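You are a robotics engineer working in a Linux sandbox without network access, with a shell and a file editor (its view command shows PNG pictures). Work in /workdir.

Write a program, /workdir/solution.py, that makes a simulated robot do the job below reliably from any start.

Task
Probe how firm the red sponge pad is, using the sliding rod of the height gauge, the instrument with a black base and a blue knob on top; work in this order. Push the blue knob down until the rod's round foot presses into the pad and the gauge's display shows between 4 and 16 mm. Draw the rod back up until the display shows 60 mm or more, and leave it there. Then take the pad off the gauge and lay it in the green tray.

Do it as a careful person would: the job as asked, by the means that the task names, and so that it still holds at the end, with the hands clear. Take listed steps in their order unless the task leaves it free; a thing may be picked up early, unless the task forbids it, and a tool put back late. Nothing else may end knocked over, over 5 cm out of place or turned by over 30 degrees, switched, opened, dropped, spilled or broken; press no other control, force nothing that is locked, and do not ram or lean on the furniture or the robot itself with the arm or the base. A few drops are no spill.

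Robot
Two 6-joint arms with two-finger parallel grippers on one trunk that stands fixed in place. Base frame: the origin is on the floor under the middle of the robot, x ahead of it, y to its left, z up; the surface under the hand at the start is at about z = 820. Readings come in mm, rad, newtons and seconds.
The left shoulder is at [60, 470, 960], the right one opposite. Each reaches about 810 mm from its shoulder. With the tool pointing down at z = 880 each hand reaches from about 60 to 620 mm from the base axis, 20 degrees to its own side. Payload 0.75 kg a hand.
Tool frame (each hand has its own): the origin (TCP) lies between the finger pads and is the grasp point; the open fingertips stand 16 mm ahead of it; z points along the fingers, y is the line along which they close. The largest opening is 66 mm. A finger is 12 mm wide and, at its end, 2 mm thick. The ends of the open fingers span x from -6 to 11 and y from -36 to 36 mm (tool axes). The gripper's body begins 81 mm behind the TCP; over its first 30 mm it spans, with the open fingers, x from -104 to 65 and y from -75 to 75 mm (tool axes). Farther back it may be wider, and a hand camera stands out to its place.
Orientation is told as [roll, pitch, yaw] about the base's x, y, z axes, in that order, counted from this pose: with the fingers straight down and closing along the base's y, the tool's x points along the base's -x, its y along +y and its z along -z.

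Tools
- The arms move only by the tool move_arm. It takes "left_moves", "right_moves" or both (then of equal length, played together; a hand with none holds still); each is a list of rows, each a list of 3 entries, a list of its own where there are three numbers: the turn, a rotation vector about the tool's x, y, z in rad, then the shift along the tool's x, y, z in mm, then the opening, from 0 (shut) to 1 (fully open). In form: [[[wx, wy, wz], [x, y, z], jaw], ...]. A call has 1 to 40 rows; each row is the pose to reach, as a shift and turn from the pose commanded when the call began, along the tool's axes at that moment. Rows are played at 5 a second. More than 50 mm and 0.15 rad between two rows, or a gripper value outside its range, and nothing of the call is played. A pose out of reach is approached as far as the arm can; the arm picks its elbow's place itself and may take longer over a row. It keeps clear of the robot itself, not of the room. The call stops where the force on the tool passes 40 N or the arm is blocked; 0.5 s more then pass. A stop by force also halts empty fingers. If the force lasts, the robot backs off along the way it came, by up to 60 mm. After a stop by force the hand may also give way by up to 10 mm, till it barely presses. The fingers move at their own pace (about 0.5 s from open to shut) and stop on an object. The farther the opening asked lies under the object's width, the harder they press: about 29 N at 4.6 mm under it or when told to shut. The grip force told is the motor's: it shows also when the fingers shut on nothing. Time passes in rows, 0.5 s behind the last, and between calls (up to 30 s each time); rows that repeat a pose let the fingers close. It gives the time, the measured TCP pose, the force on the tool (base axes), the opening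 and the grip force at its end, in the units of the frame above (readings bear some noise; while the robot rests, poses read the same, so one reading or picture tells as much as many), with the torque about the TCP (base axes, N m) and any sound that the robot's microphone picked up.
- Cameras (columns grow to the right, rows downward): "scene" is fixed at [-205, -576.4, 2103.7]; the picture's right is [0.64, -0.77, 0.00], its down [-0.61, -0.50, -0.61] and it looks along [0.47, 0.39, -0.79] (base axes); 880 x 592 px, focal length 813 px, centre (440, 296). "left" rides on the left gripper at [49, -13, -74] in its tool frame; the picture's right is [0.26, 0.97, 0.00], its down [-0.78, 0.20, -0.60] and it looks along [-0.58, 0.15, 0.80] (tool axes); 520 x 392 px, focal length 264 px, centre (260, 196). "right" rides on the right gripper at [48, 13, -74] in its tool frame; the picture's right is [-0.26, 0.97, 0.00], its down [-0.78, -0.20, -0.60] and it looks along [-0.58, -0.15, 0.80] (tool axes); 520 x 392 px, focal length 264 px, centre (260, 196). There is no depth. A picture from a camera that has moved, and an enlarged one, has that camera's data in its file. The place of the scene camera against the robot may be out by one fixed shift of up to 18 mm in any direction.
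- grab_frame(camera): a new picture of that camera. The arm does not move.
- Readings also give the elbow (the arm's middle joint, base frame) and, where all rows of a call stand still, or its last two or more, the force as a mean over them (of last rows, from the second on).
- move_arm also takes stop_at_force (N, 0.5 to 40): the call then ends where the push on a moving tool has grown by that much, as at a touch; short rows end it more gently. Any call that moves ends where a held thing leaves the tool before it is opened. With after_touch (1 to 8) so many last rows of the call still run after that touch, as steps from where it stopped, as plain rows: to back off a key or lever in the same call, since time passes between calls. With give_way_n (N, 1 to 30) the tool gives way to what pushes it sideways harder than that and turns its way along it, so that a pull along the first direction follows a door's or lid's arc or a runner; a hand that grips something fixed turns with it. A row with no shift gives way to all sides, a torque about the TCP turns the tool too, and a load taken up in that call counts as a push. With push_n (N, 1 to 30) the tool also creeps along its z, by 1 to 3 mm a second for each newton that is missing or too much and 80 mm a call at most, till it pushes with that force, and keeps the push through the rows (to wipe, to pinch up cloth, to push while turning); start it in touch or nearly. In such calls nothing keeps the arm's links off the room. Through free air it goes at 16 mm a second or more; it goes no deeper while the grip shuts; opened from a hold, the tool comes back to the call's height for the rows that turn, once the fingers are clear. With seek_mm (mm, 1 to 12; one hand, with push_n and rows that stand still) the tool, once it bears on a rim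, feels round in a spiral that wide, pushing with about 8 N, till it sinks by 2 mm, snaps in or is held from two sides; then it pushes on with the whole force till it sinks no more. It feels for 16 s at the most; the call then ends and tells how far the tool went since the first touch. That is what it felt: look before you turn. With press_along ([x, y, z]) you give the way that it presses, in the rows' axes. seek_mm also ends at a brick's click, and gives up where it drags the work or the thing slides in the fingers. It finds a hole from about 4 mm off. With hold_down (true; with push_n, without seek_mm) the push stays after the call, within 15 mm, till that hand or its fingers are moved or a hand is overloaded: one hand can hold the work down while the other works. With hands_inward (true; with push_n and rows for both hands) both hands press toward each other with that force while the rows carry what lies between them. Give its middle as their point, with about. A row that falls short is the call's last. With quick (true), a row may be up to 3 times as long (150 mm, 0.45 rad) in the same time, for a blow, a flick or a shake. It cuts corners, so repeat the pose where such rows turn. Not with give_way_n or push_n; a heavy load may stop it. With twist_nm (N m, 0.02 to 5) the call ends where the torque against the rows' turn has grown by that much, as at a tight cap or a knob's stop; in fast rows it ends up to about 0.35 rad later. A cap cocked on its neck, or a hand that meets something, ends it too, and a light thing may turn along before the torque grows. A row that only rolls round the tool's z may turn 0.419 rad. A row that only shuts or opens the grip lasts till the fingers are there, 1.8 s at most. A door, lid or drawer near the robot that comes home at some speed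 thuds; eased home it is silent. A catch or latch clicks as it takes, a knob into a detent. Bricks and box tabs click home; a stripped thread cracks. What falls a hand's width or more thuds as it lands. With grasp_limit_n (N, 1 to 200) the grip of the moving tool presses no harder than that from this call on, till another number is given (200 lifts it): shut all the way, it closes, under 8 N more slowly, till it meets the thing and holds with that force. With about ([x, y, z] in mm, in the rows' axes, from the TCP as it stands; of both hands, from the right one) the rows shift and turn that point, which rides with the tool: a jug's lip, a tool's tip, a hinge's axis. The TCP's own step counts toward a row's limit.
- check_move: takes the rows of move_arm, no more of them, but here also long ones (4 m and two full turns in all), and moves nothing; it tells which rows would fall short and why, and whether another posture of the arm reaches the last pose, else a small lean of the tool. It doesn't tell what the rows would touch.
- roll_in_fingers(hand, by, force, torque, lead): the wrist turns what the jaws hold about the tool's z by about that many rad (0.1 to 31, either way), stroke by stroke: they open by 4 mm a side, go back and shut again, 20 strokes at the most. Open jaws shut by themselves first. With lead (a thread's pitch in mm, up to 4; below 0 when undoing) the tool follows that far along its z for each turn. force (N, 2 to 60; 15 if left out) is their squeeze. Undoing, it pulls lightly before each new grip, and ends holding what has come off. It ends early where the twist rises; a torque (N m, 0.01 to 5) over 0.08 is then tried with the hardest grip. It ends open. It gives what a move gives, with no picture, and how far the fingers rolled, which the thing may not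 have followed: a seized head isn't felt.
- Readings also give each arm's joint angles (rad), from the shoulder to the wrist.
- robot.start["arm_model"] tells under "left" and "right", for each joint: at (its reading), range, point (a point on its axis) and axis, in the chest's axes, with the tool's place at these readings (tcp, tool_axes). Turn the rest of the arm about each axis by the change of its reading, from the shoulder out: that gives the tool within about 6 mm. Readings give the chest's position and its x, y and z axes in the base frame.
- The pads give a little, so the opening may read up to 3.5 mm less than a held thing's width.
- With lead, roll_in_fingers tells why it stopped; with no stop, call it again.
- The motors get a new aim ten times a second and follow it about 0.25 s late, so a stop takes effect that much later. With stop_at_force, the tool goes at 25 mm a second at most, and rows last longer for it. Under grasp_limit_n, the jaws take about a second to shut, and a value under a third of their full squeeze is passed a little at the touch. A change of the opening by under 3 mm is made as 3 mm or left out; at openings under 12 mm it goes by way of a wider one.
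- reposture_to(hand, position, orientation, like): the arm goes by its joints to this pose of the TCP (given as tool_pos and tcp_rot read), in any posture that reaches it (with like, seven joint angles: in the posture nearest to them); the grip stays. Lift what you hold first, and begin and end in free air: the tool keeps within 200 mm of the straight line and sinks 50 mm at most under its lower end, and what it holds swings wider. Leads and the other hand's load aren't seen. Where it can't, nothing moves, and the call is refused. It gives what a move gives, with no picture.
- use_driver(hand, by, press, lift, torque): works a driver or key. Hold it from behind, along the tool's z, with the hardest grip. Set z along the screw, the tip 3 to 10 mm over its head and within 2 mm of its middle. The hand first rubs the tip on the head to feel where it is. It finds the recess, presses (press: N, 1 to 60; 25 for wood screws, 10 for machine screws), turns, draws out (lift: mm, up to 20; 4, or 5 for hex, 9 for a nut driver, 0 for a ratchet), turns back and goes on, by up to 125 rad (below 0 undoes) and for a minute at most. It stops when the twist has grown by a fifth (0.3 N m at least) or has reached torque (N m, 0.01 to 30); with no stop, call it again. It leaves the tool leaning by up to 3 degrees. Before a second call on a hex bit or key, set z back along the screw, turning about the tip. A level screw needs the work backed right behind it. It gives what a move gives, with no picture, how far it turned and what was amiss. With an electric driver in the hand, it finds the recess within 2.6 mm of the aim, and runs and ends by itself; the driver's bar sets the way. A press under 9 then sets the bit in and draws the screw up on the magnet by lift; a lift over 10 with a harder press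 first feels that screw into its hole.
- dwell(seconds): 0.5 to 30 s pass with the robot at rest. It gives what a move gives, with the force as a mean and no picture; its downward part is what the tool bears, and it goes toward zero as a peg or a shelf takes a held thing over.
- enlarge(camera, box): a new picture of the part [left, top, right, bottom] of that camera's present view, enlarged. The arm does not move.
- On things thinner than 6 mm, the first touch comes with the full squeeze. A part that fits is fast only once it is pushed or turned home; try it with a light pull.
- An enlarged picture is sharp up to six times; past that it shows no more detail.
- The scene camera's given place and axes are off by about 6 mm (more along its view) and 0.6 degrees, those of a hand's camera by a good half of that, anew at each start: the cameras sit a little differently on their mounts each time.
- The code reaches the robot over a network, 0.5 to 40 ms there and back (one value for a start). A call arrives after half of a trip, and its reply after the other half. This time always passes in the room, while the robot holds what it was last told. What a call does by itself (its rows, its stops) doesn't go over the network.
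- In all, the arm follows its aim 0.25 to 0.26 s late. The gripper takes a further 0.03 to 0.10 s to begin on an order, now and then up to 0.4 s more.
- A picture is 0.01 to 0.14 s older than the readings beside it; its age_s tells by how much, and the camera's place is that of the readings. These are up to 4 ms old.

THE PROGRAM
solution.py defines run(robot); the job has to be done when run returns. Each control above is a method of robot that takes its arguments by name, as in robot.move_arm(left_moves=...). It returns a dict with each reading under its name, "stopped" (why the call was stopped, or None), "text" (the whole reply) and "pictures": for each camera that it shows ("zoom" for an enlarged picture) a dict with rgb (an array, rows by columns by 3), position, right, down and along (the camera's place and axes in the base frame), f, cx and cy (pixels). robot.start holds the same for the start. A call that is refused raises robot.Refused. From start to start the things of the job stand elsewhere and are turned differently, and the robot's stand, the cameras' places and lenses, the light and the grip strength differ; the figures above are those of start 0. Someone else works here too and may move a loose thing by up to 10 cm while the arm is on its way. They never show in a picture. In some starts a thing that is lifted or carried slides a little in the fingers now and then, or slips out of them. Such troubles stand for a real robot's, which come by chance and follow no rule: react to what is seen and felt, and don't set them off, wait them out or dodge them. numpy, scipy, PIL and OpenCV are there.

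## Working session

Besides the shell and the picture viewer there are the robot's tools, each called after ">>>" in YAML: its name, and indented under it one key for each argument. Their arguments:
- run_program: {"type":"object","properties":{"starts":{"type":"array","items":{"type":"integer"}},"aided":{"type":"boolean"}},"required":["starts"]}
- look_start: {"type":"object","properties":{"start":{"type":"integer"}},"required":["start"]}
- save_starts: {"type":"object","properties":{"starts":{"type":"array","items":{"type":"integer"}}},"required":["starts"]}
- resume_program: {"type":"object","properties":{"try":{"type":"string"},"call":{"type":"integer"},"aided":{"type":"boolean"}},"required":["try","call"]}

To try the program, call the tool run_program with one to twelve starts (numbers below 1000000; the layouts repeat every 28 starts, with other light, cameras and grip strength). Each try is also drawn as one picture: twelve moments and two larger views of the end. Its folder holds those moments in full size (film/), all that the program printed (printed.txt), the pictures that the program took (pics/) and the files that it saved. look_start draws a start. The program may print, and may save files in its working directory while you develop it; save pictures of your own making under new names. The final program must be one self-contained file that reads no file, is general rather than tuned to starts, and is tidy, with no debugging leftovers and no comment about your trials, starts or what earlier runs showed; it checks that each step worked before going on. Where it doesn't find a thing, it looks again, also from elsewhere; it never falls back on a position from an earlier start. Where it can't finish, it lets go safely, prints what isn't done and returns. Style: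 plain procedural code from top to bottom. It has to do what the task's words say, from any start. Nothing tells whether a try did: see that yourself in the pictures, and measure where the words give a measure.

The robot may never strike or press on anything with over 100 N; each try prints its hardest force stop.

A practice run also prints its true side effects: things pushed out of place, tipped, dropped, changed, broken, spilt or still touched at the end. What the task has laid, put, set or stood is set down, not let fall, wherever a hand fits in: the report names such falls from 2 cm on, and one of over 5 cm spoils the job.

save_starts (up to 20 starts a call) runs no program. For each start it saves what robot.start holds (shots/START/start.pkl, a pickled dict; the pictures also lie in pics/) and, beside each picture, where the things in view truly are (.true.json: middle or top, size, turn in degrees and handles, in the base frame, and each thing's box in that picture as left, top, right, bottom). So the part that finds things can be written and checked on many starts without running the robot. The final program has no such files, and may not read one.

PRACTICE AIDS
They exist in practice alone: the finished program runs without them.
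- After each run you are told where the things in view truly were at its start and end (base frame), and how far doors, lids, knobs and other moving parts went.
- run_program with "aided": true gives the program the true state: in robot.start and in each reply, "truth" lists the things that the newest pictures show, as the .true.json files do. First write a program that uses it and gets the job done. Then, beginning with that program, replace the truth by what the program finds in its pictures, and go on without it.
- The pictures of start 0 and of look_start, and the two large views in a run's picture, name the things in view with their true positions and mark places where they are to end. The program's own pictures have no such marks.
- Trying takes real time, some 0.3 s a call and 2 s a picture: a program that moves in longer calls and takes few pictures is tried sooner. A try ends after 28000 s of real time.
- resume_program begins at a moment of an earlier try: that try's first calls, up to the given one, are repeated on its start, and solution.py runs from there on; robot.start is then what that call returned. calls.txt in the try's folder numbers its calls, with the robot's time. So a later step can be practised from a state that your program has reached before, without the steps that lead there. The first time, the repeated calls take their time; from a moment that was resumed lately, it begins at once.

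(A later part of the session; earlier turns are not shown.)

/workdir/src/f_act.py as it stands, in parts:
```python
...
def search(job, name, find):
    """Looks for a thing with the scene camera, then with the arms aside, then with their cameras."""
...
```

```bash
cd /workdir; cat > /tmp/s.py <<'E'
import re,glob
for f in sorted(glob.glob('runs/01[7-9]*/trace.txt')+glob.glob('runs/02[1-5]*/trace.txt')):
    seq=[];hold=False;last=None;out=[]
    for l in open(f):
        m=re.search(r' w ([\d.]+) ([\d.]+)',l)
        if m: last=(float(m[1]),float(m[2]))
        if 'hold right' in l or 'hold left' in l:
            hold=True
        if hold and m:
            if last[0]>45:
                out.append(seq); seq=[]; hold=False
            else: seq.append(f"{last[1]}" + (f"@{last[0]:.0f}" if last[0]<29 else ''))
        if hold and '  sag' in l: seq.append('sag'+l.split('sag')[1].split()[0])
        if hold and '!!' in l: seq.append('LOST')
    for s in out: print(f[5:-10],' '.join(s))
E
python3 /tmp/s.py
```

```text
017_start0 2.1 0.7 0.9 0.1
017_start0 1.9 1.6 1.5 1.9 1.7 1.4 1.8 2.1 1.6
017_start11 1.6 0.5 0.5 0.2 0.8
017_start11 1.5 2.6 1.6 2.0 1.8 1.9 2.6 1.4
017_start13 1.8 2.1 1.8 1.6 1.7
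017_start13 0.0 0.1 0.1 0.0 0.0 0.2 LOST
017_start13 0.0 0.0 0.0 LOST
017_start13 1.9 2.0 2.5 2.1 2.0 1.8 1.8 2.0 1.9
017_start17 1.6 1.6 1.6 1.5 1.6
017_start2 2.1 1.8 1.7
017_start2 0.0 0.0 0.1 0.0 0.1 LOST
017_start2 0.1 0.0 0.0 0.0 0.1 LOST
017_start20 1.1 1.1 0.6
017_start20 0.1 0.0 0.1 0.0 0.1 LOST
017_start20 0.0 0.0 0.1 0.0 0.1 LOST
017_start25 1.9 2.0 1.9
017_start25 2.0 2.2 1.8 2.1 1.7 2.1 2.2 1.6
017_start27 1.7 2.0 1.8 1.8 2.0
017_start27 0.0 0.1 0.1 0.2 LOST
017_start27 0.0 0.0 0.1 0.1 LOST
017_start27 0.1 0.0 LOST
017_start27 0.1 0.1 0.0 0.0 LOST
017_start5 2.1 1.8 1.9 1.8
017_start5 0.1 0.1 LOST
017_start5 0.1 0.1 LOST
017_start5 0.2 0.0 LOST
017_start5 0.1 0.1 LOST
017_start8 1.8 1.7 2.1
017_start8 0.1 0.1 0.1 LOST
018_start1040 1.6 1.9 1.8 1.0 2.5 2.0 1.6 2.4 2.5 1.9 2.9 2.2 0.9 1.9
018_start139 2.0 1.8 2.1 1.6 1.6 1.8 1.7 2.3 1.7 2.1 2.2 2.5 2.3 1.5 2.2
018_start150 2.1 1.7 1.0 0.1 0.1@26 0.2@19 0.0@13 LOST
018_start150 1.5 1.4 1.6 1.3 2.0 1.2 1.8 0.1 2.2 2.0 1.9
018_start161 2.3 1.4 1.7 2.2 1.5 1.8 1.9 2.2 1.7 1.6 1.5 2.1 2.6 1.8
018_start161 2.2 2.1 1.8 1.8 1.4 0.8 1.6 1.2 1.5 0.5 1.0
018_start2051 1.9 1.8 1.8 2.0 2.1 0.7 2.9@25 3.6@25 3.0@25 3.2@25 3.2@25 3.0@25 3.0@25 2.1@25
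018_start3062 1.6 1.9 1.8 1.5 1.3 1.5 1.3 2.5 2.8 2.0 1.9 1.6 1.3
018_start3062 1.9 2.0 1.8 1.7 1.5 1.2 1.5 1.9 1.9 1.5 1.3
018_start40073 2.5 2.1 2.0 1.8 1.3 2.2 1.3 1.7 2.2 2.6 2.6 2.0 1.8 1.7 1.7 1.2
018_start50084 2.1 1.9 1.3 1.6 2.0 1.4 1.5 1.6 2.4 2.7 1.7 1.9 1.4 1.8 1.1
018_start60095 2.3 2.0 1.5 1.6 1.2 1.9 1.8 2.1 2.8 2.6 2.1 1.9 1.9 2.1
018_start700106 2.2 1.5 1.7 2.0 2.0 2.1 2.2 2.3 2.2 2.2 2.3 1.8 1.9
018_start800117 1.9 2.0 1.7 2.4 1.8 1.5 1.8 1.4 2.3 1.3 1.3 2.1 1.9 1.4 1.9 1.5 1.6
018_start900128 2.3 2.1 1.9 1.9 1.9 1.8 1.7 1.6 1.7 1.6 2.1 2.0 1.9 1.8 1.7 0.9
019_start0 2.4 2.1 2.2 1.3 sag30 sag30 sag35 1.6 sag20 1.8 1.9 1.5 0.9 1.2 1.2 1.6 0.9 1.1 0.9 0.8
019_start0 1.9 1.8 2.6 1.1 1.3
019_start0 1.8 1.5 1.5 sag60 1.3 1.7 1.1 1.1 1.6 1.2 2.3 2.1 2.2 2.1 1.7 2.1
019_start0 1.4 2.6 1.6 1.7 0.1
019_start0 2.2 2.0 1.7 sag55 1.8 2.3 2.2 2.5 2.1 2.0 2.0 1.4 1.1 1.7 1.9 1.8 1.6
019_start0 2.9 2.3 2.2 2.0 2.0 2.0
019_start0 0.0@20 0.1@13 LOST
019_start11 2.1 1.8 1.6 2.1 sag35 1.4 sag30 1.4 1.4 1.0 0.6 0.9@27 0.3@26 0.1@26 0.7@26 1.4@18 1.7@18 1.6@18 1.0@18 2.1@18 1.3@18 2.0@18 1.6@18 1.5@19
019_start11 1.8 1.5 2.1 1.3 1.6
019_start11 2.4 1.5 2.1 sag55 1.3 1.7 0.9 1.7 1.4 1.8 1.9 1.7 0.6 0.7
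019_start11 1.3 1.9 1.6
019_start13 1.5 1.9 1.5 1.6 sag80 0.0 0.2 0.0@26 0.0@20 0.0@13 LOST
019_start13 2.2 2.1 2.3 sag60 1.9 2.0 2.0 1.8 2.1 2.0 2.2 2.3 2.1 1.8 2.7 2.3
019_start13 2.1 2.2 2.2 1.7 sag50 2.2 1.9 2.8 2.1 1.9 2.3 2.1 2.1 2.1
019_start13 1.8 2.4 1.6
019_start13 1.7 1.9 1.7 2.2 2.1 sag35 1.4 1.5 1.9 2.8 1.8 2.0 2.5 1.7
019_start13 2.2 1.8 1.8
019_start13 1.9 1.6 1.5 sag55 2.1 1.8 1.8 1.5 2.0 1.5 1.7 2.1 2.3 2.0 1.9 1.9
019_start13 1.9 2.0 2.2 1.8 1.1
019_start13 1.6 1.3 1.5 0.9 1.0 1.1 0.9 1.0 sag40 1.1 0.2 0.7 1.0 1.3 1.1 0.9 1.2 0.7 0.8 0.7
019_start17 2.1 1.8 1.6 1.7 1.6 sag35 1.6 1.6 sag35 1.9 2.1 1.9 2.5 1.3 1.4 2.0 2.7 1.5 1.8 1.2 1.3 1.9 1.3 2.0
019_start17 1.5 1.4 1.7 1.9
019_start2 2.0 2.0 1.8 1.7 sag25 sag25 2.1 2.6 sag25 1.8 2.1 1.7 1.3 1.0 1.7 2.1 1.7 3.0 1.6 1.7 1.5 1.5 1.0 1.6
019_start2 2.3 2.5 1.6 2.2
019_start2 0.0 0.1 0.1@26 0.0@20 0.0@13 LOST
019_start20 1.6 0.8 0.6 0.5@25 1.5@18 1.8@18 sag80 1.6@19 1.2@19 sag80 1.0@19 1.2@19 2.0@19 0.8@19 1.1@19 1.0@18 1.5@19 1.3@19 1.5@19 1.3@19 1.0@19 1.3@18 0.4@18
019_start20 0.1@27 0.0@20 0.1@13 LOST 0.1@13 LOST
019_start20 2.1 2.4 1.5 2.1 2.3 sag55 2.0 1.7 1.7 2.0 2.2 1.3 1.6 2.1 2.4 2.0
019_start20 2.6 2.3 2.0 2.7 1.9 1.8
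019_start20 0.1 0.0@27 0.1@20 0.1@13 LOST
019_start20 2.5 2.4 2.2 sag55 2.5 2.2 2.5 2.2 2.5 2.3 2.1 2.5 2.3 1.9 2.0 2.2 2.1 2.2 2.6 2.3
019_start20 1.7 1.9 1.3
019_start25 2.2 0.9 1.5 1.8 sag30 sag30 sag25 sag25 2.1 sag20 2.4 1.4 1.2 1.2 1.2 1.1 2.0 1.9 1.4 1.8 2.1 1.2 1.4 0.9
019_start27 1.7 1.9 1.9 1.9 sag35 1.7 1.7 sag30 2.0 1.6 1.8 1.7 1.2 1.6 1.2 2.6 2.5 2.6 2.0 2.0 2.5 2.0 2.3
019_start27 2.5 2.2 2.3 1.4 0.1
019_start27 2.0 2.2 1.5 sag40 2.1 1.8 2.3 2.2 2.0 1.8 1.9 2.3 2.5 3.2 3.0 2.6 2.9 2.3 2.1
019_start27 2.1 1.5 1.8 1.5 sag45 1.8 1.7 1.7 2.2 2.0 2.1 2.2 2.4 1.8 1.6 1.7
019_start27 2.5 1.8 1.4 2.2 1.0
019_start5 2.8 2.2 2.2 2.5 sag25 sag25 sag20 sag25 2.1 sag15 2.1 1.6 1.7 1.9 2.2 2.3 2.5 1.9 1.8 1.9 1.3
019_start5 2.3 2.5 2.2
019_start5 2.2 2.1 2.1 sag35 2.3 2.6 2.0 3.0 2.1 1.5 2.7 2.9 2.5
019_start5 2.2 1.9 1.7
019_start5 0.0 0.1 0.0@27 0.0@20 0.1@13 LOST
019_start5 0.1 0.1 0.0@27 0.0@20 0.0@14 LOST
019_start5 1.9 2.0 2.6 2.6 sag60 1.9 2.4 2.0 2.2 1.8 2.0 1.4 1.4 1.7 2.1 1.9
019_start5 2.1 1.7 1.3 2.3 2.2 0.7 0.0
019_start5 2.2 1.4 1.5 2.2 sag30 1.9 1.9 1.9 2.2 2.6 1.9 1.5 1.9 2.3
019_start8 1.5 1.9 1.4 1.8 sag35 1.6 2.1 sag35 2.2 1.9 1.3 1.9 1.6 2.1 2.2 1.9 1.8 2.3 1.8 2.0 2.5
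019_start8 2.2 2.4 2.5 2.5 sag40 1.8 2.8 1.7 1.7 1.8 1.1 1.4 1.9 1.9 1.7
019_start8 1.5 1.2 1.8 2.0 2.0 1.9 sag60 1.6 2.0 1.8 2.3 1.6 1.9 2.4 1.6 1.3 1.3 1.7 1.8 1.8
019_start8 2.0 1.8 2.2 sag60 1.7 2.2 2.1 2.7 2.4 1.5 1.2 1.3 1.7 2.5 1.7
021_start281 2.0 2.2 2.3 1.6 1.5 2.1 sag30 2.1 1.5 2.7 2.6 2.0 1.7 2.4 1.6 1.5
021_start282 1.8 2.4 1.5 2.6 1.8 1.6 sag30 2.3 1.7 2.0 1.5 0.1 0.1 0.6 0.6@27 2.9@11 1.5@19 1.7@19 1.2@19 1.4@19 1.7@19 1.0@19
021_start283 2.2 2.0 2.2 2.5 1.7 1.5 sag35 2.2 1.6 1.4 1.5 1.2 1.0 1.3 1.0 1.3 1.2 1.1 1.0
021_start284 1.7 2.3 2.2 1.8 1.8 1.6 sag20 1.7 1.8 1.8 1.9 1.8 1.0 1.7 1.5 1.2 1.2 2.1 1.3 1.4 1.7 0.9 1.0
021_start289 1.8 2.1 2.0 2.4 2.5 2.0 1.4 sag20 1.8 2.3 0.7 1.8 2.4 2.4 2.3 1.5
021_start289 2.1 2.2 2.2 1.9 2.3 sag40 2.0 2.0 1.9 2.2 2.3 2.6 2.6 1.9
021_start292 1.7 2.0 2.2 2.2 1.8 1.7 sag25 1.8 2.3 1.1 1.2 1.6 0.7 2.0@27 1.7@27 2.6@27 2.1@27 1.7@27 2.1@27 1.9@27 1.9@27 1.7@27 1.2@27
021_start296 2.1 1.9 0.1 0.1@26 0.0@19 0.0@13 LOST
021_start296 2.4 2.3 2.2 2.4 2.1 1.6 sag55 2.0 1.9 1.4 1.7 1.9 2.4 2.2 2.1 1.6 1.8 1.9
021_start296 1.7 2.3 2.2 2.1 sag55 2.1 1.4 1.7 2.0 1.7 1.4 1.5 2.1 2.1
021_start301 1.9 1.2 2.0 1.6 1.9 1.6 sag40 2.2 1.0 2.1 2.6 1.1 1.2 2.2 1.1 1.8 1.3
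021_start301 2.0 2.5 2.5 2.2 sag35 2.2 2.7 1.6 2.6 2.5 2.4 2.3
021_start302 1.8 1.7 1.9 1.9 1.7 1.7 sag25 1.8 2.3 1.0 1.1 1.1 1.8 1.6 1.3 1.9 1.8 1.3 1.6 1.7 1.1 1.1
021_start303 1.8 2.3 1.5 2.1 1.8 2.0 sag25 1.8 1.8 2.4 0.8 2.9 2.6 2.5 1.6 2.0
021_start303 2.0 2.0 1.8 1.9 1.8 sag55 1.6 1.5 1.8 1.7 1.9 2.0 2.1 2.0 2.2
021_start304 1.7 1.4 1.4 2.1 1.9 1.3 sag30 1.6 1.9 2.0 3.1 0.4 1.4 1.5 2.1 1.6 2.2
021_start304 1.8 1.4 2.2 sag50 1.4 1.7 1.8 2.0 2.0 1.5 1.4 1.4 1.9
021_start306 1.7 1.8 1.8 1.8 2.0 2.0 sag35 1.9 2.0 1.9 1.2 2.1 1.9 2.1 1.4 2.1 1.9
022_start12 1.8 1.1 1.5 2.0 2.0 1.6 sag35 1.7 1.8 1.9 1.9 1.8 1.5 1.7 1.5 1.8 1.5 1.1
022_start12 1.8 2.0 1.8 1.7 1.4 1.5 1.8 1.5 sag40 2.1 1.6 1.8 2.2 1.8 2.0 2.1 1.8 2.8 1.7
022_start12 2.2 2.5 2.1 2.0 1.9 2.0 sag25 2.0 1.8 1.9 1.6 1.1 1.6 1.0 1.2 0.8 1.1 1.3
022_start16 2.5 2.1 1.5 1.6 1.8 1.9 sag20 2.2 1.7 1.8 2.3 2.1 2.2
022_start16 1.3 1.8 2.4 2.2 2.0 2.0 sag60 1.5 2.3 1.9 2.0 1.3 1.6 2.3 2.6 2.1 2.2
022_start16 1.8 1.5 2.2 2.8 1.9 1.9 1.7 sag45 1.7 1.8 1.3 1.6 2.2 1.7 2.2 1.7 2.3 2.1 2.5 2.2 1.8 2.1 2.1
022_start18 2.2 1.9 1.7 1.3 1.9 1.6 sag35 1.0 1.6 1.5 3.4 2.6 1.8 1.7
022_start18 1.9 2.0 2.4 2.6 2.3 2.0 2.3 2.0 sag60 1.5 1.9 2.1 2.0 1.7 2.2 3.2 2.9 2.0 1.9 2.0
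022_start18 2.2 1.6 1.7 2.3 1.7 1.8 sag45 1.9 1.8 1.6 1.7 2.1 1.8 2.2 2.0 2.0 1.7 2.0 2.0 1.8 1.8
022_start2 2.0 2.1 2.0 1.9 1.1 2.0 sag25 1.6 1.5 2.0 2.1 2.4 2.1 2.0 1.8
022_start2 2.3 2.3 2.1 2.2 2.4 2.7 2.2 1.9 2.1 sag60 1.6 2.1 1.9 2.4 1.9 1.3 2.5 1.5 1.8 2.3
022_start2 1.4 2.1 2.0 2.0 2.1 1.9 sag55 2.8 2.1 2.1 2.3 2.6 2.4 2.3 2.6 2.2 2.1 2.0 2.9
022_start2 2.2 1.2 1.6 1.4 1.8 1.3 2.0 LOST 1.6 2.1 1.3 2.2 1.4 1.5 2.0 2.1 1.8 2.0
022_start2 1.7 2.2 2.2 2.1 1.8 1.7 sag35 1.4 1.6 1.6 1.5 1.6 1.5 1.8 2.3 2.4 2.5 2.0 2.3 1.8 2.0 2.2
022_start24 2.0 1.7 0.4 1.6@25 1.3@25 0.8@25 0.7@25 1.7@18 sag80 0.1@21 0.0@13 LOST
022_start24 2.3 2.4 1.8 1.8 2.8 2.1 2.0 sag55 2.3 2.2 2.4 2.0 2.3 2.3 1.7 2.2 3.0 2.2 2.6
022_start24 1.5 1.2 1.5 1.2 1.1 1.0 sag55 1.1 0.5 1.6 1.5 1.8 1.6 2.1 1.5 1.5 1.3 1.5
022_start24 2.1 2.0 2.0 1.8 sag50 2.7 2.2 1.9 2.1 2.0 1.3 1.7 1.8 2.1
022_start25 1.9 2.0 2.1 2.0 1.7 1.9 sag30 2.1 1.8 3.0 2.2 2.1
022_start25 2.1 2.1 2.5 2.0 2.2 sag65 2.0 2.6 2.2 1.3 1.4 2.3 2.6 2.0 1.7 1.9
022_start25 2.0 1.8 1.6 2.1 2.1 1.9 2.0 1.9 sag50 1.7 1.9 2.1 2.0 1.5 2.3 1.9 2.5 1.7 2.2
022_start25 2.3 2.4 1.9 1.5 2.0 1.1 sag35 1.9 1.7 1.7 1.3 1.2 1.1 1.2 1.0 1.0 1.4 1.3 1.2 1.4 1.2
022_start3 2.2 2.1 1.5 2.2 1.8 1.8 sag30 2.0 2.0 2.7 1.6 1.9 1.9 1.3
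022_start3 2.1 1.7 1.9 2.2 2.2 sag60 1.6 2.0 2.0 2.3 2.3 1.7 1.5 2.3 2.1 1.7 2.9
022_start3 2.4 1.2 1.9 1.4 1.7 1.3 sag40 1.6 1.9 1.9 3.0 1.1 1.3 1.0 1.5 1.4 2.5
022_start3 1.2 1.9 1.7 2.2 2.3 sag50 1.6 2.3 1.8 2.2 2.2 1.8 2.5 1.4 1.9
022_start9 2.8 1.8 1.7 1.5 1.3 1.7 sag30 2.0 1.9 2.1 1.7 1.4 1.4 1.7 1.8 1.8
022_start9 2.2 2.2 1.4 2.1 1.2 1.7 1.2 sag45 1.8 1.6 1.4 1.2 2.2 1.9 2.1 1.9 1.4
022_start9 2.2 2.1 1.3 2.0 1.8 2.0 sag30 1.7 2.4 1.3 1.2 1.6 1.4 1.6 2.4 1.3 1.7 1.4 1.7 1.7 2.2 1.8
023_start10 1.9 1.1 0.9 1.0 0.3 1.4@27 sag80 0.6@27 1.3@27 0.1@26 0.0@26 0.2@19 0.1@13 LOST
023_start10 2.2 2.2 2.0 1.9 2.1 2.0 2.0 0.9 0.1 0.0@27 0.0@20 0.1@13 LOST
023_start10 2.3 2.4 2.3 2.4 1.8 1.7 2.2 sag10 1.8 2.4 2.2 1.4 1.1 1.1 1.5 0.9 1.5
023_start16 2.5 2.2 1.6 1.7 0.0 0.1@26 0.3@20 4.1@11 sag80 4.3@11 2.5@13 2.7@13 3.0@13 2.2@13 2.9@13 2.9@13 3.0@13 3.5@13
023_start16 0.5 0.0 0.0@26 0.0@20 0.0@13 LOST
023_start16 2.0 1.9 1.9 2.1 1.8 1.8 2.0 2.6 1.9 sag15 1.8 1.8 1.9 2.0 1.9 1.7 2.3 1.6 1.6
023_start16 1.8 1.7 1.8 2.0 2.4 2.3 2.4 sag20 2.1 1.3 1.7 1.7 1.8 1.9 1.4 1.6 1.7 1.9 1.7
023_start18 2.3 2.0 1.8 1.4 0.0 0.0 0.2@26 0.1@20 2.8@12 sag35 3.5@13 3.7@13 3.4@13 4.9@13 4.5@13 4.8@13 4.5@13 4.1@13 3.7@13 3.3@13
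023_start18 1.8 1.8 1.4 1.9 1.4 1.6 1.9 1.8 2.1 sag30 1.7 1.6 2.2 1.9 1.9 2.1 1.7 1.6 1.5 1.9
023_start18 2.2 2.0 1.4 1.9 2.4 1.6 2.2 sag35 1.9 1.9 1.6 1.2 1.2 1.6 1.6 2.1 2.6 2.1 2.1 2.3 1.9 1.9 2.1
023_start2 2.4 2.8 1.7 2.4 2.1 1.9 sag25 2.1 2.1 1.6 2.0 1.9 2.3 2.0 2.0
023_start2 1.7 2.6 2.1 2.3 1.8 2.0 2.5 2.0 1.8 sag20 1.8 1.5 1.9 2.0 1.5 2.6 2.1 3.3 2.3 2.1 2.1 2.0 2.3
023_start2 2.5 2.0 1.6 1.8 LOST 2.5 1.4 1.0 0.1 0.1 0.1 0.0
023_start2 1.6 2.1 2.0 2.3 1.7 2.2 1.8 2.2 1.4 1.5 1.6 1.3 1.7
023_start2 2.0 1.9 1.8 2.1 1.7 1.9 1.6 2.0 1.8 sag30 2.4 2.0 2.0 1.6 1.9 1.3 2.4 2.0 2.1 2.3 1.9
023_start2 2.1 2.1 1.7 1.8 2.2 2.0 sag30 2.4 2.2 2.4 1.3 2.3 2.0 2.7 2.1 2.7 2.0 2.0
023_start2 1.7 2.2 2.1 1.9 2.2 2.5 sag25 1.7 1.7 1.6 2.5 2.1 2.1 2.6 3.1 1.9 1.9 2.2 2.1
023_start2 1.8 1.5 1.7 2.0 1.6 1.7 sag30 1.2 1.3 1.7 2.4 2.3 1.9 2.5 1.8 2.4 1.6 1.2
023_start2 1.4 1.6 1.6 2.2 1.8 2.1 sag25 1.7 2.0 1.7 1.3 1.5 1.7 2.0 2.3 2.5 2.2 1.8
023_start2 1.5 1.1 2.2 1.8 2.1 1.8 sag30 2.1 2.3 1.7 2.0 1.9 2.6 2.5 2.4 2.3 1.4 1.8
023_start2 2.1 1.8 2.6 1.6 2.3 1.4 sag30 2.4 2.1 1.9 1.7 1.9 1.7 2.9 2.7 2.5 1.7 2.3
023_start2 2.2 2.2 1.3 1.4 2.3 2.0 sag30 2.2 2.1 2.5 1.3 2.0 2.9 2.9 2.4 2.3 2.0 1.9
023_start2 1.9 1.9 1.8 2.3 1.3 1.4 sag25 2.4 1.8 1.5 1.0 1.3 1.8 2.1 2.0 1.8 1.8 1.4
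023_start2 2.0 1.7 1.9 1.9 2.1 1.8 sag30 2.0 1.7 1.8 2.0 1.5 2.7 2.8 2.7 2.7 1.8 1.8
023_start2 2.0 2.1 2.1 2.0 1.8 2.0 1.6 sag25 1.9 1.9 1.7 1.8 1.6 2.0 2.5 2.0 2.4 1.9 1.2
023_start24 1.9 1.4 1.6 2.0 1.7 1.5 sag30 1.1 1.4 2.2 2.4 2.3 2.4 1.9
023_start24 1.8 2.0 1.6 1.9 1.8 1.8 1.6 1.3 1.3 1.3 2.1 sag25 1.4 1.7 1.5 1.8 2.3 2.1 1.7 1.9 1.8 1.7
023_start24 2.3 2.2 2.4 1.6 2.6 1.8 2.2 1.7 1.8 0.5 0.0 0.1 0.1 0.1 0.1 0.1
023_start24 0.0@26 0.1@26 0.1@20 0.1@13 LOST
023_start24 0.1@26 0.1@26 0.1@20 0.1@13 LOST
023_start24 0.2 0.1 0.1@26 0.0@20 0.1@13 LOST
023_start25 2.3 0.9 1.6 1.9 2.1 1.9 sag30 1.8 2.0 2.4 2.0 2.1 1.9
023_start3 2.4 1.5 1.8 1.9 1.6 1.3 sag35 1.9 1.9 1.3 2.2 1.9 1.8 1.3
023_start3 2.4 1.6 1.9 1.7 2.1 sag35 1.5 1.7 1.7 2.6 3.0 2.5 2.1 2.1 1.6 1.3 1.1
023_start3 2.0 2.5 2.1 1.8 1.9 2.3 2.0 2.4 1.9 2.6 2.0
023_start3 1.3 2.0 1.8 sag55 2.2 1.7 1.8 1.7 1.5 2.0 2.3 2.2 2.0 1.9 1.5
023_start3 2.3 1.7 2.1 2.1 sag50 2.6 1.4 1.5 2.6 1.1 1.5 2.0 2.0
023_start7 1.7 2.3 0.2 1.7@26 0.7@26 1.6@19 0.1@18 0.2@21 0.1@13 LOST
024_start10 1.7 1.0 0.2 1.0@25 0.9@25 0.9@25 sag80 0.7@25 1.4@25 0.6@25 0.0@25 0.2@20 0.1@13 LOST
024_start10 2.6 1.7 2.2 2.2 1.7 1.9 2.3 2.0 sag35 2.1 2.1 2.1 2.3 2.1 1.6 1.6 2.1 2.3 1.9
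024_start10 1.7 1.7 1.4 1.6 1.9 1.3 2.4 sag35 2.0 1.8 1.6 1.3 1.4 1.5 1.8 1.9 2.5 2.6 2.0 1.5 2.0
024_start16 2.6 2.0 2.1 1.7 1.8 2.6 2.4 2.4 sag20 2.1 1.7 1.7 3.1 0.9 1.6 1.8 1.7 1.7 2.1
024_start16 1.7 1.7 1.8 1.9 1.2 1.6 1.2 sag20 1.9 1.7 1.5 1.8 2.0 1.9 1.3 1.8 2.0
024_start16 1.7 2.0 2.1 1.8 2.2 1.9 1.3 1.0 sag45 1.9 1.9 1.6 1.7 2.1 1.5 1.1 2.0 1.5 1.1 2.0 1.9 1.3
024_start18 2.0 1.9 1.7 2.2 1.8 1.7 1.5 0.2 1.6@25 sag40 0.7@24 3.1@19 1.1@18 2.4@19 3.0@19 2.9@19 4.2@19 3.1@19 3.3@19 3.2@19 3.3@19 2.4@19
024_start18 2.0 2.0 1.5 2.4 2.3 1.6 1.8 1.9 sag40 1.9 2.3 1.8 2.3 1.8 1.6 1.4 2.0 2.2 1.9
024_start18 1.7 1.5 1.8 2.0 1.9 1.7 1.5 2.0 sag40 1.1 1.3 1.3 1.6 1.7 1.7 1.8 2.7 2.6 2.0 1.8 2.3 2.4
024_start2 2.4 2.9 1.7 2.4 2.1 1.9 2.1 sag25 2.1 2.1 2.0 2.7 1.8 2.1 1.4 1.9 1.9 2.3
024_start2 2.0 2.2 2.5 2.2 2.4 2.3 1.9 sag45 1.6 0.1 0.1@27 0.0@20 0.0@13 LOST
024_start24 2.0 1.8 1.6 1.6 1.6 1.7 1.7 sag40 1.6 1.1 1.5 2.2 2.0 1.5 1.5
024_start24 1.6 2.1 2.6 2.3 2.5 2.4 2.3 sag50 2.0 2.6 2.3 1.4 2.0 2.6 2.3 2.2 1.3 1.9
024_start24 2.0 2.5 1.4 2.4 2.0 1.9 1.9 1.5 sag40 2.1 2.3 2.2 0.7 3.0 1.7 2.1 2.3 1.8
024_start24 2.2 2.6 2.2 1.8 2.2 sag40 1.9 2.0 2.3 2.1 1.4 0.0 2.1 1.9 2.4 2.6
024_start25 2.3 1.0 1.7 2.0 2.2 2.0 sag30 1.9 1.7 3.2 2.1 2.0
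024_start25 2.0 2.1 2.0 sag50 2.5 1.9 2.2 3.0 2.2 2.0 1.3 1.7 2.2
024_start25 2.0 1.9 1.8 1.6 1.1 2.2 sag50 1.9 1.7 1.8 2.1 1.8 2.3 1.6 1.7 1.2 2.2 1.5 1.8 1.9 1.9
024_start3 2.4 1.4 1.8 1.9 1.6 1.3 2.0 sag35 1.7 2.0 2.4 2.4 2.0 2.1 1.2
024_start3 1.8 2.5 1.6 sag50 1.7 1.6 1.6 2.0 2.3 1.6 2.0 2.1 2.1 2.0
024_start3 2.2 2.3 2.0 1.8 2.1 1.8 1.7 2.2 sag35 2.0 2.2 2.2 2.4 2.2 1.3 2.3 2.0 2.1
024_start3 1.9 1.8 1.9 sag45 2.2 2.6 2.1 2.6 2.0 2.1 1.6 2.0 2.1
024_start7 1.5 1.2 1.6 1.2 1.9 1.8 1.7 1.9 sag35 1.8 1.8 1.9 2.3 2.2 1.9 2.0 2.0 1.5
024_start7 2.4 1.8 1.7 2.4 2.2 1.7 0.9 sag25 2.3 2.3 1.6 1.6 1.9 1.4 1.9 1.6 1.5
024_start7 2.1 1.9 2.0 2.0 2.3 2.0 2.0 1.8 1.7 sag35 1.3 1.5 2.2 1.2 1.1 1.5 1.8 2.3 2.4 2.2 2.2 2.3 1.9 1.8
025_start0 2.3 1.8 1.8 1.4 2.2 1.0 2.1 sag30 1.9 1.8 1.1 1.9 1.7 1.6
025_start0 2.3 1.7 2.2 2.1 2.0 2.5 sag40 2.1 2.3 1.3 2.5 2.4 2.4 1.6 2.5
025_start0 2.1 2.2 1.5 1.5 1.5 1.6 1.7 1.4 sag45 1.4 1.8 1.9 1.4 1.3 1.6 0.9 2.2 2.2 1.3 2.3 2.5 2.1 1.5 1.8
025_start12 1.8 1.1 1.6 2.1 2.1 1.7 1.7 1.6 sag35 1.6 2.4 1.4 2.4 2.6 1.8 1.7 1.7 1.8 1.9
025_start12 2.3 1.8 2.0 1.8 1.7 1.3 2.5 2.1 sag50 2.0 1.4 1.6 2.7 2.2 2.0 2.1 1.6 1.7
025_start12 2.3 2.0 1.5 1.9 1.5 1.1 1.2 1.8 sag50 2.2 2.0 2.3 1.1 0.9 1.4 0.8 2.1 1.3 1.5 1.8 0.8 1.1 0.4 1.2
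025_start15 1.7 1.7 1.7 1.8 2.0 2.2 1.8 sag35 1.2 2.2 2.0 2.1 1.1 1.9 1.7
025_start15 2.1 2.2 2.2 2.4 1.9 sag35 2.5 2.6 1.9 2.6 2.2 2.6 1.3 2.1 1.4
025_start15 2.4 1.2 1.4 1.4 1.6 1.4 1.8 1.2 sag60 1.2 1.3 1.9 1.4 1.4 1.9 1.2 1.8 1.6 2.0 1.9 1.2 1.9 1.1 1.8
025_start2 1.6 2.1 2.1 2.1 2.2 1.9 1.4 sag25 1.9 1.7 1.8 1.7 2.2 1.9 1.9 1.5
025_start2 1.7 2.0 1.7 2.3 1.9 1.7 1.8 sag40 2.0 2.3 2.4 1.0 2.1 2.5 2.6 2.0 1.6
025_start2 2.2 1.8 2.0 2.0 1.7 2.1 2.1 sag40 1.6 1.0 1.1 1.0 1.5 1.2 1.1 1.7 1.6 1.6 1.3 1.3 1.3 1.7 1.4 1.1
025_start20 1.1 2.0 1.9 2.1 1.4 1.2 1.5 sag25 1.9 1.9 1.6 2.1 1.9 1.3
025_start20 2.3 1.6 1.9 2.0 2.4 sag45 2.1 2.7 2.0 2.0 3.2 2.7 2.0 1.7 2.1
025_start20 1.8 1.6 1.6 1.6 1.2 2.1 1.4 1.9 sag35 1.8 1.6 1.7 1.9 2.0 2.2 2.4 1.8 0.6 0.8 0.8
025_start27 1.7 2.0 1.6 1.7 2.0 sag30 2.0 2.4 2.0 1.8 1.9 2.2 1.6 1.6
025_start27 2.1 2.4 2.0 2.0 2.3 sag45 2.3 2.7 3.0 0.1 2.4 3.1 2.6 2.6 2.2 1.9
025_start27 2.8 1.1 1.5 1.2 1.5 1.4 1.1 1.1 1.4 sag60 1.7 1.6 1.8 1.8 1.3 1.4 1.3 1.6 1.1 1.0 1.3 1.2 1.0
025_start5 2.5 2.0 1.9 2.0 2.1 2.1 2.2 1.7 sag30 2.2 2.2 1.6 2.1 2.5 2.1 2.1 1.3 2.2
025_start5 1.9 2.3 1.9 1.9 2.4 1.7 2.0 2.1 1.4 sag45 1.5 1.6 2.6 1.9 1.9 1.8 1.6 2.1 2.2
025_start5 1.6 1.2 1.4 1.6 1.3 1.8 1.1 sag40 1.2 1.0 0.9 1.1 1.0 0.9 1.1 1.3 1.3 0.5 0.4 0.0 0.1 0.1
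025_start9 1.3 1.4 1.2 1.7 1.1 2.0 1.6 sag30 1.7 1.7 1.2 1.9 1.8 2.1 1.6
025_start9 2.2 2.4 2.3 2.0 2.5 1.9 2.3 sag40 2.0 2.3 1.9 1.9 1.5 0.8 1.9 2.0 2.1
025_start9 2.7 1.2@25 1.2@25 0.1@27 0.0@20 0.0@13 LOST
025_start9 2.0 2.0 2.0 sag50 2.1 2.0 1.5 1.3 1.3 1.9 1.9 1.8 2.0
025_start9 2.8 1.8 1.6 1.8 sag50 2.2 2.2 2.5 2.2 1.9 1.8 2.0 1.8 2.0
```

```bash
cd /workdir; cat > /tmp/s2.py <<'E'
import re,glob
import numpy as np
def vec(s): return np.array([float(x) for x in re.findall(r'-?\d+\.?\d*',s)])
for f in sorted(glob.glob('runs/01[89]*/trace.txt')+glob.glob('runs/02[1-5]*/trace.txt')):
    L=open(f).read().replace('np.float64','').replace('array','').split('\n')
    k=0;n=0
    for i,l in enumerate(L):
        if l.startswith('   pinch') and 'None' not in l: pin=vec(l); 
        if l.startswith('   touch') and i+4<len(L) and any('hold' in x and '[' in x for x in L[i+3:i+5]) and ' w 6' in L[i+1]:
            n+=1
            if n>1: continue
            mv=[x for x in L[i-1:i+16] if ' to [' in x]
            P=[vec(re.search(r' to (\[.*?\])',x)[1])+vec(re.search(r'err (\[.*?\])',x)[1]) for x in mv]
            W=[re.search(r' w ([\d.]+) ([\d.]+)',x).groups() for x in mv]
            bad=any(float(w[1])<0.8 for w in W[4:10])
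            print(f[5:-10].ljust(16),'BAD' if bad else '   ','dip',pin[-1],'touch',(P[1]-P[0]).round(0),'close',(P[3]-P[1]).round(0),' '.join(f'{w[1]}' for w in W[2:10]), 'dz',[int(p[2]-P[3][2]) for p in P[4:7]], 'left' if any('held thing' in x or 'held thi' in x or 'stopped' in x for x in mv[:10]) else '')
E
python3 /tmp/s2.py
```

```text
018_start1040        dip 40.0 touch [ 4.  2. -4.] close [ 0.  2. -0.] 1.4 3.1 1.6 1.9 1.8 1.0 2.5 dz [7, 24, 54] 
018_start139         dip 40.0 touch [ 3.  2. -4.] close [2. 1. 0.] 1.1 1.8 2.0 1.8 2.1 1.6 1.6 dz [18, 29, 54] left
018_start150     BAD dip 40.0 touch [ 5.  2. -6.] close [0. 1. 0.] 1.8 3.4 2.1 1.7 1.0 0.1 0.1 0.2 dz [13, 26, 55] 
018_start161         dip 40.0 touch [ 3.  1. -3.] close [ 2.  1. -0.] 1.7 2.6 2.3 1.4 1.7 2.2 1.5 dz [5, 27, 55] 
018_start2051        dip 40.0 touch [ 4.  1. -5.] close [ 2.  0. -0.] 1.0 2.8 1.9 1.8 1.8 2.0 2.1 dz [11, 25, 53] 
018_start3062        dip 35.0 touch [ 2.  2. -6.] close [1. 1. 0.] 1.1 2.2 1.6 1.9 1.8 1.5 1.3 dz [13, 28, 56] 
018_start40073       dip 40.0 touch [ 3.  1. -2.] close [ 2.  2. -0.] 1.6 2.6 2.5 2.1 2.0 1.8 1.3 dz [7, 22, 49] 
018_start50084       dip 35.0 touch [ 2.  1. -5.] close [ 1.  1. -0.] 1.3 2.6 2.1 1.9 1.3 1.6 2.0 dz [12, 26, 53] 
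018_start60095       dip 40.0 touch [ 4.  0. -4.] close [ 0.  1. -0.] 1.4 2.5 2.3 2.0 1.5 1.6 1.2 dz [12, 26, 55] 
018_start700106      dip 40.0 touch [ 3.  2. -5.] close [ 0.  2. -0.] 1.0 2.8 2.2 1.5 1.7 2.0 2.0 dz [11, 25, 55] 
018_start800117      dip 40.0 touch [ 4.  2. -4.] close [2. 0. 0.] 1.9 3.5 1.9 2.0 1.7 2.4 1.8 dz [5, 26, 53] 
018_start900128      dip 40.0 touch [ 3.  1. -6.] close [ 2.  1. -0.] 1.9 2.8 2.3 2.1 1.9 1.9 1.9 dz [19, 25, 54] left
019_start0           dip 40.0 touch [ 3.  0. -6.] close [1. 0. 0.] 1.7 3.2 2.4 2.1 2.2 1.3 dz [22, 27, 55] left
019_start11          dip 40.0 touch [ 3.  1. -8.] close [0. 2. 1.] 1.5 2.4 2.1 1.8 1.6 2.1 dz [20, 29, 52] left
019_start13          dip 40.0 touch [ 4.  1. -3.] close [1. 1. 0.] 1.5 2.6 1.5 1.9 1.5 1.6 dz [9, 27, 52] 
019_start17          dip 40.0 touch [ 3.  2. -3.] close [1. 0. 0.] 1.4 2.6 2.1 1.8 1.6 1.7 1.6 dz [5, 15, 26] left
019_start2           dip 35.0 touch [ 2.  1. -4.] close [ 1.  1. -0.] 1.8 2.1 2.0 2.0 1.8 1.7 dz [6, 24, 52] 
019_start20      BAD dip 40.0 touch [ 3.  2. -6.] close [ 1. -0. -0.] 1.5 3.6 1.6 0.8 0.6 0.5 1.5 1.8 dz [9, 27, 57] 
019_start25          dip 40.0 touch [ 3.  2. -3.] close [ 0.  1. -0.] 1.5 2.8 2.2 0.9 1.5 1.8 dz [10, 24, 50] 
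019_start27          dip 40.0 touch [ 3.  2. -6.] close [1. 1. 0.] 1.4 2.9 1.7 1.9 1.9 1.9 dz [8, 27, 56] 
019_start5           dip 40.0 touch [ 4.  2. -0.] close [ 0.  1. -0.] 1.2 2.3 2.8 2.2 2.2 2.5 dz [4, 22, 48] 
019_start8           dip 40.0 touch [ 3.  2. -4.] close [1. 1. 0.] 1.3 3.0 1.5 1.9 1.4 1.8 dz [5, 24, 52] 
021_start281         dip 40.0 touch [ 4.  1. -5.] close [1. 1. 0.] 1.6 2.7 2.0 2.2 2.3 1.6 1.5 2.1 dz [12, 29, 53] 
021_start282         dip 40.0 touch [ 4.  2. -7.] close [0. 2. 0.] 2.0 2.5 1.8 2.4 1.5 2.6 1.8 1.6 dz [19, 26, 54] left
021_start283         dip 40.0 touch [ 3.  1. -5.] close [1. 1. 0.] 1.4 2.6 2.2 2.0 2.2 2.5 1.7 1.5 dz [6, 28, 54] 
021_start284         dip 35.0 touch [ 3.  2. -4.] close [ 0.  1. -0.] 1.4 3.4 1.7 2.3 2.2 1.8 1.8 1.6 dz [9, 26, 52] 
021_start289         dip 35.0 touch [ 3.  1. -4.] close [ 1.  1. -0.] 1.5 2.2 1.8 2.1 2.0 2.4 2.5 dz [8, 14, 24] left
021_start292         dip 40.0 touch [ 4.  2. -5.] close [ 1.  1. -0.] 1.4 2.0 1.7 2.0 2.2 2.2 1.8 1.7 dz [19, 26, 53] left
021_start296     BAD dip 40.0 touch [ 4.  1. -6.] close [0. 2. 0.] 1.9 2.5 2.1 1.9 0.1 0.1 0.0 0.0 dz [11, 29, 57] 
021_start301         dip 40.0 touch [ 3.  1. -4.] close [2. 2. 0.] 0.7 2.4 1.9 1.2 2.0 1.6 1.9 dz [6, 27, 56] 
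021_start302         dip 35.0 touch [ 2.  1. -6.] close [1. 1. 0.] 1.5 3.0 1.8 1.7 1.9 1.9 1.7 dz [9, 17, 26] left
021_start303         dip 35.0 touch [ 2.  0. -6.] close [ 2.  2. -0.] 1.9 2.8 1.8 2.3 1.5 2.1 1.8 dz [10, 28, 55] 
021_start304         dip 40.0 touch [ 3.  2. -3.] close [1. 2. 0.] 1.4 2.5 1.7 1.4 1.4 2.1 1.9 dz [9, 27, 53] 
021_start306         dip 40.0 touch [ 4.  1. -5.] close [0. 1. 0.] 1.1 2.8 1.7 1.8 1.8 1.8 2.0 2.0 dz [9, 26, 56] 
022_start12          dip 40.0 touch [ 3.  1. -5.] close [1. 1. 0.] 1.5 2.5 1.8 1.1 1.5 2.0 2.0 1.6 dz [8, 27, 54] 
022_start16          dip 35.0 touch [ 2.  1. -6.] close [2. 2. 0.] 1.6 2.0 2.5 2.1 1.5 1.6 1.8 1.9 dz [12, 27, 57] 
022_start18          dip 40.0 touch [ 3.  2. -5.] close [ 1.  1. -0.] 1.5 2.6 2.2 1.9 1.7 1.3 1.9 1.6 dz [7, 27, 55] 
022_start2           dip 35.0 touch [ 2.  1. -4.] close [1. 1. 0.] 1.9 2.6 2.0 2.1 2.0 1.9 1.1 2.0 dz [7, 25, 51] 
022_start24      BAD dip 40.0 touch [ 4.  2. -6.] close [0. 1. 0.] 1.4 3.2 2.0 1.7 0.4 1.6 1.3 0.8 dz [9, 27, 55] 
022_start25          dip 40.0 touch [ 4.  1. -3.] close [1. 1. 0.] 1.5 2.9 1.9 2.0 2.1 2.0 1.7 1.9 dz [10, 24, 50] 
022_start3           dip 40.0 touch [ 3.  1. -5.] close [0. 0. 0.] 1.8 2.5 2.2 2.1 1.5 2.2 1.8 1.8 dz [8, 29, 54] 
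022_start9           dip 40.0 touch [ 3.  2. -3.] close [ 0.  1. -0.] 1.5 2.5 2.8 1.8 1.7 1.5 1.3 1.7 dz [7, 24, 51] 
023_start10      BAD dip 40.0 touch [ 3.  2. -5.] close [2. 1. 0.] 1.9 2.8 1.9 1.1 0.9 1.0 0.3 1.4 dz [14, 26, 49] left
023_start16      BAD dip 35.0 touch [ 2.  1. -7.] close [ 2.  2. -0.] 1.5 2.1 2.5 2.2 1.6 1.7 0.0 0.1 dz [12, 27, 58] 
023_start18      BAD dip 40.0 touch [ 4.  1. -5.] close [ 2.  1. -0.] 1.5 2.4 2.3 2.0 1.8 1.4 0.0 0.0 dz [8, 27, 56] 
023_start2           dip 35.0 touch [ 3.  2. -4.] close [1. 2. 0.] 1.1 2.1 2.4 2.8 1.7 2.4 2.1 1.9 dz [6, 24, 53] 
023_start24          dip 40.0 touch [ 4.  1. -6.] close [ 0.  2. -0.] 1.5 2.6 1.9 1.4 1.6 2.0 1.7 1.5 dz [19, 28, 55] left
023_start25          dip 40.0 touch [ 4.  1. -3.] close [-0.  2. -0.] 1.6 2.9 2.3 0.9 1.6 1.9 2.1 1.9 dz [11, 23, 51] 
023_start3           dip 40.0 touch [ 3.  1. -5.] close [ 1.  1. -0.] 1.9 3.4 2.4 1.5 1.8 1.9 1.6 1.3 dz [7, 29, 54] 
023_start7       BAD dip 40.0 touch [ 3.  1. -7.] close [ 2.  1. -0.] 2.2 2.9 1.7 2.3 0.2 1.7 0.7 1.6 dz [11, 27, 57] 
024_start10      BAD dip 40.0 touch [ 4.  1. -6.] close [0. 1. 0.] 1.7 3.3 1.7 1.0 0.2 1.0 0.9 0.9 dz [13, 28, 49] left
024_start16          dip 35.0 touch [ 3.  1. -7.] close [1. 1. 0.] 1.5 2.3 2.6 2.0 2.1 1.7 1.8 2.6 dz [12, 27, 57] 
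024_start18          dip 40.0 touch [ 4.  1. -5.] close [0. 0. 0.] 1.5 2.5 2.0 1.9 1.7 2.2 1.8 1.7 dz [8, 26, 55] 
024_start2           dip 35.0 touch [ 3.  1. -5.] close [ 1.  1. -0.] 1.2 2.1 2.4 2.9 1.7 2.4 2.1 1.9 dz [7, 25, 52] 
024_start24          dip 40.0 touch [ 4.  2. -6.] close [ 1.  2. -0.] 1.4 2.7 2.0 1.8 1.6 1.6 1.6 1.7 dz [8, 27, 56] 
024_start25          dip 40.0 touch [ 4.  1. -3.] close [ 0.  1. -0.] 1.6 2.9 2.3 1.0 1.7 2.0 2.2 2.0 dz [9, 23, 51] 
024_start3           dip 40.0 touch [ 3.  2. -5.] close [0. 1. 0.] 1.9 3.4 2.4 1.4 1.8 1.9 1.6 1.3 dz [6, 29, 54] 
024_start7           dip 40.0 touch [ 5.  2. -7.] close [ 0.  1. -0.] 1.2 2.6 1.5 1.2 1.6 1.2 1.9 1.8 dz [11, 25, 58] 
025_start0           dip 40.0 touch [ 4.  1. -6.] close [0. 1. 0.] 1.5 3.2 2.3 1.8 1.8 1.4 2.2 1.0 dz [13, 29, 56] 
025_start12          dip 40.0 touch [ 3.  1. -5.] close [2. 1. 0.] 1.7 2.5 1.8 1.1 1.6 2.1 2.1 1.7 dz [8, 28, 54] 
025_start15          dip 40.0 touch [ 4.  1. -5.] close [ 1.  2. -0.] 1.1 2.6 1.7 1.7 1.7 1.8 2.0 2.2 dz [10, 27, 58] 
025_start2           dip 35.0 touch [ 3.  1. -4.] close [ 0.  2. -0.] 1.1 2.4 1.6 2.1 2.1 2.1 2.2 1.9 dz [7, 24, 52] 
025_start20          dip 40.0 touch [ 4.  2. -6.] close [1. 2. 0.] 1.5 2.4 1.1 2.0 1.9 2.1 1.4 1.2 dz [10, 28, 56] 
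025_start27          dip 40.0 touch [ 4.  2. -6.] close [1. 1. 0.] 1.6 2.9 1.7 2.0 1.6 1.7 2.0 dz [8, 28, 56] 
025_start5           dip 40.0 touch [ 3.  1. -3.] close [-0.  1. -0.] 0.9 2.7 2.5 2.0 1.9 2.0 2.1 2.1 dz [6, 25, 51] 
025_start9           dip 40.0 touch [ 3.  1. -4.] close [ 1.  2. -0.] 1.5 2.2 1.3 1.4 1.2 1.7 1.1 2.0 dz [7, 22, 51] 
```

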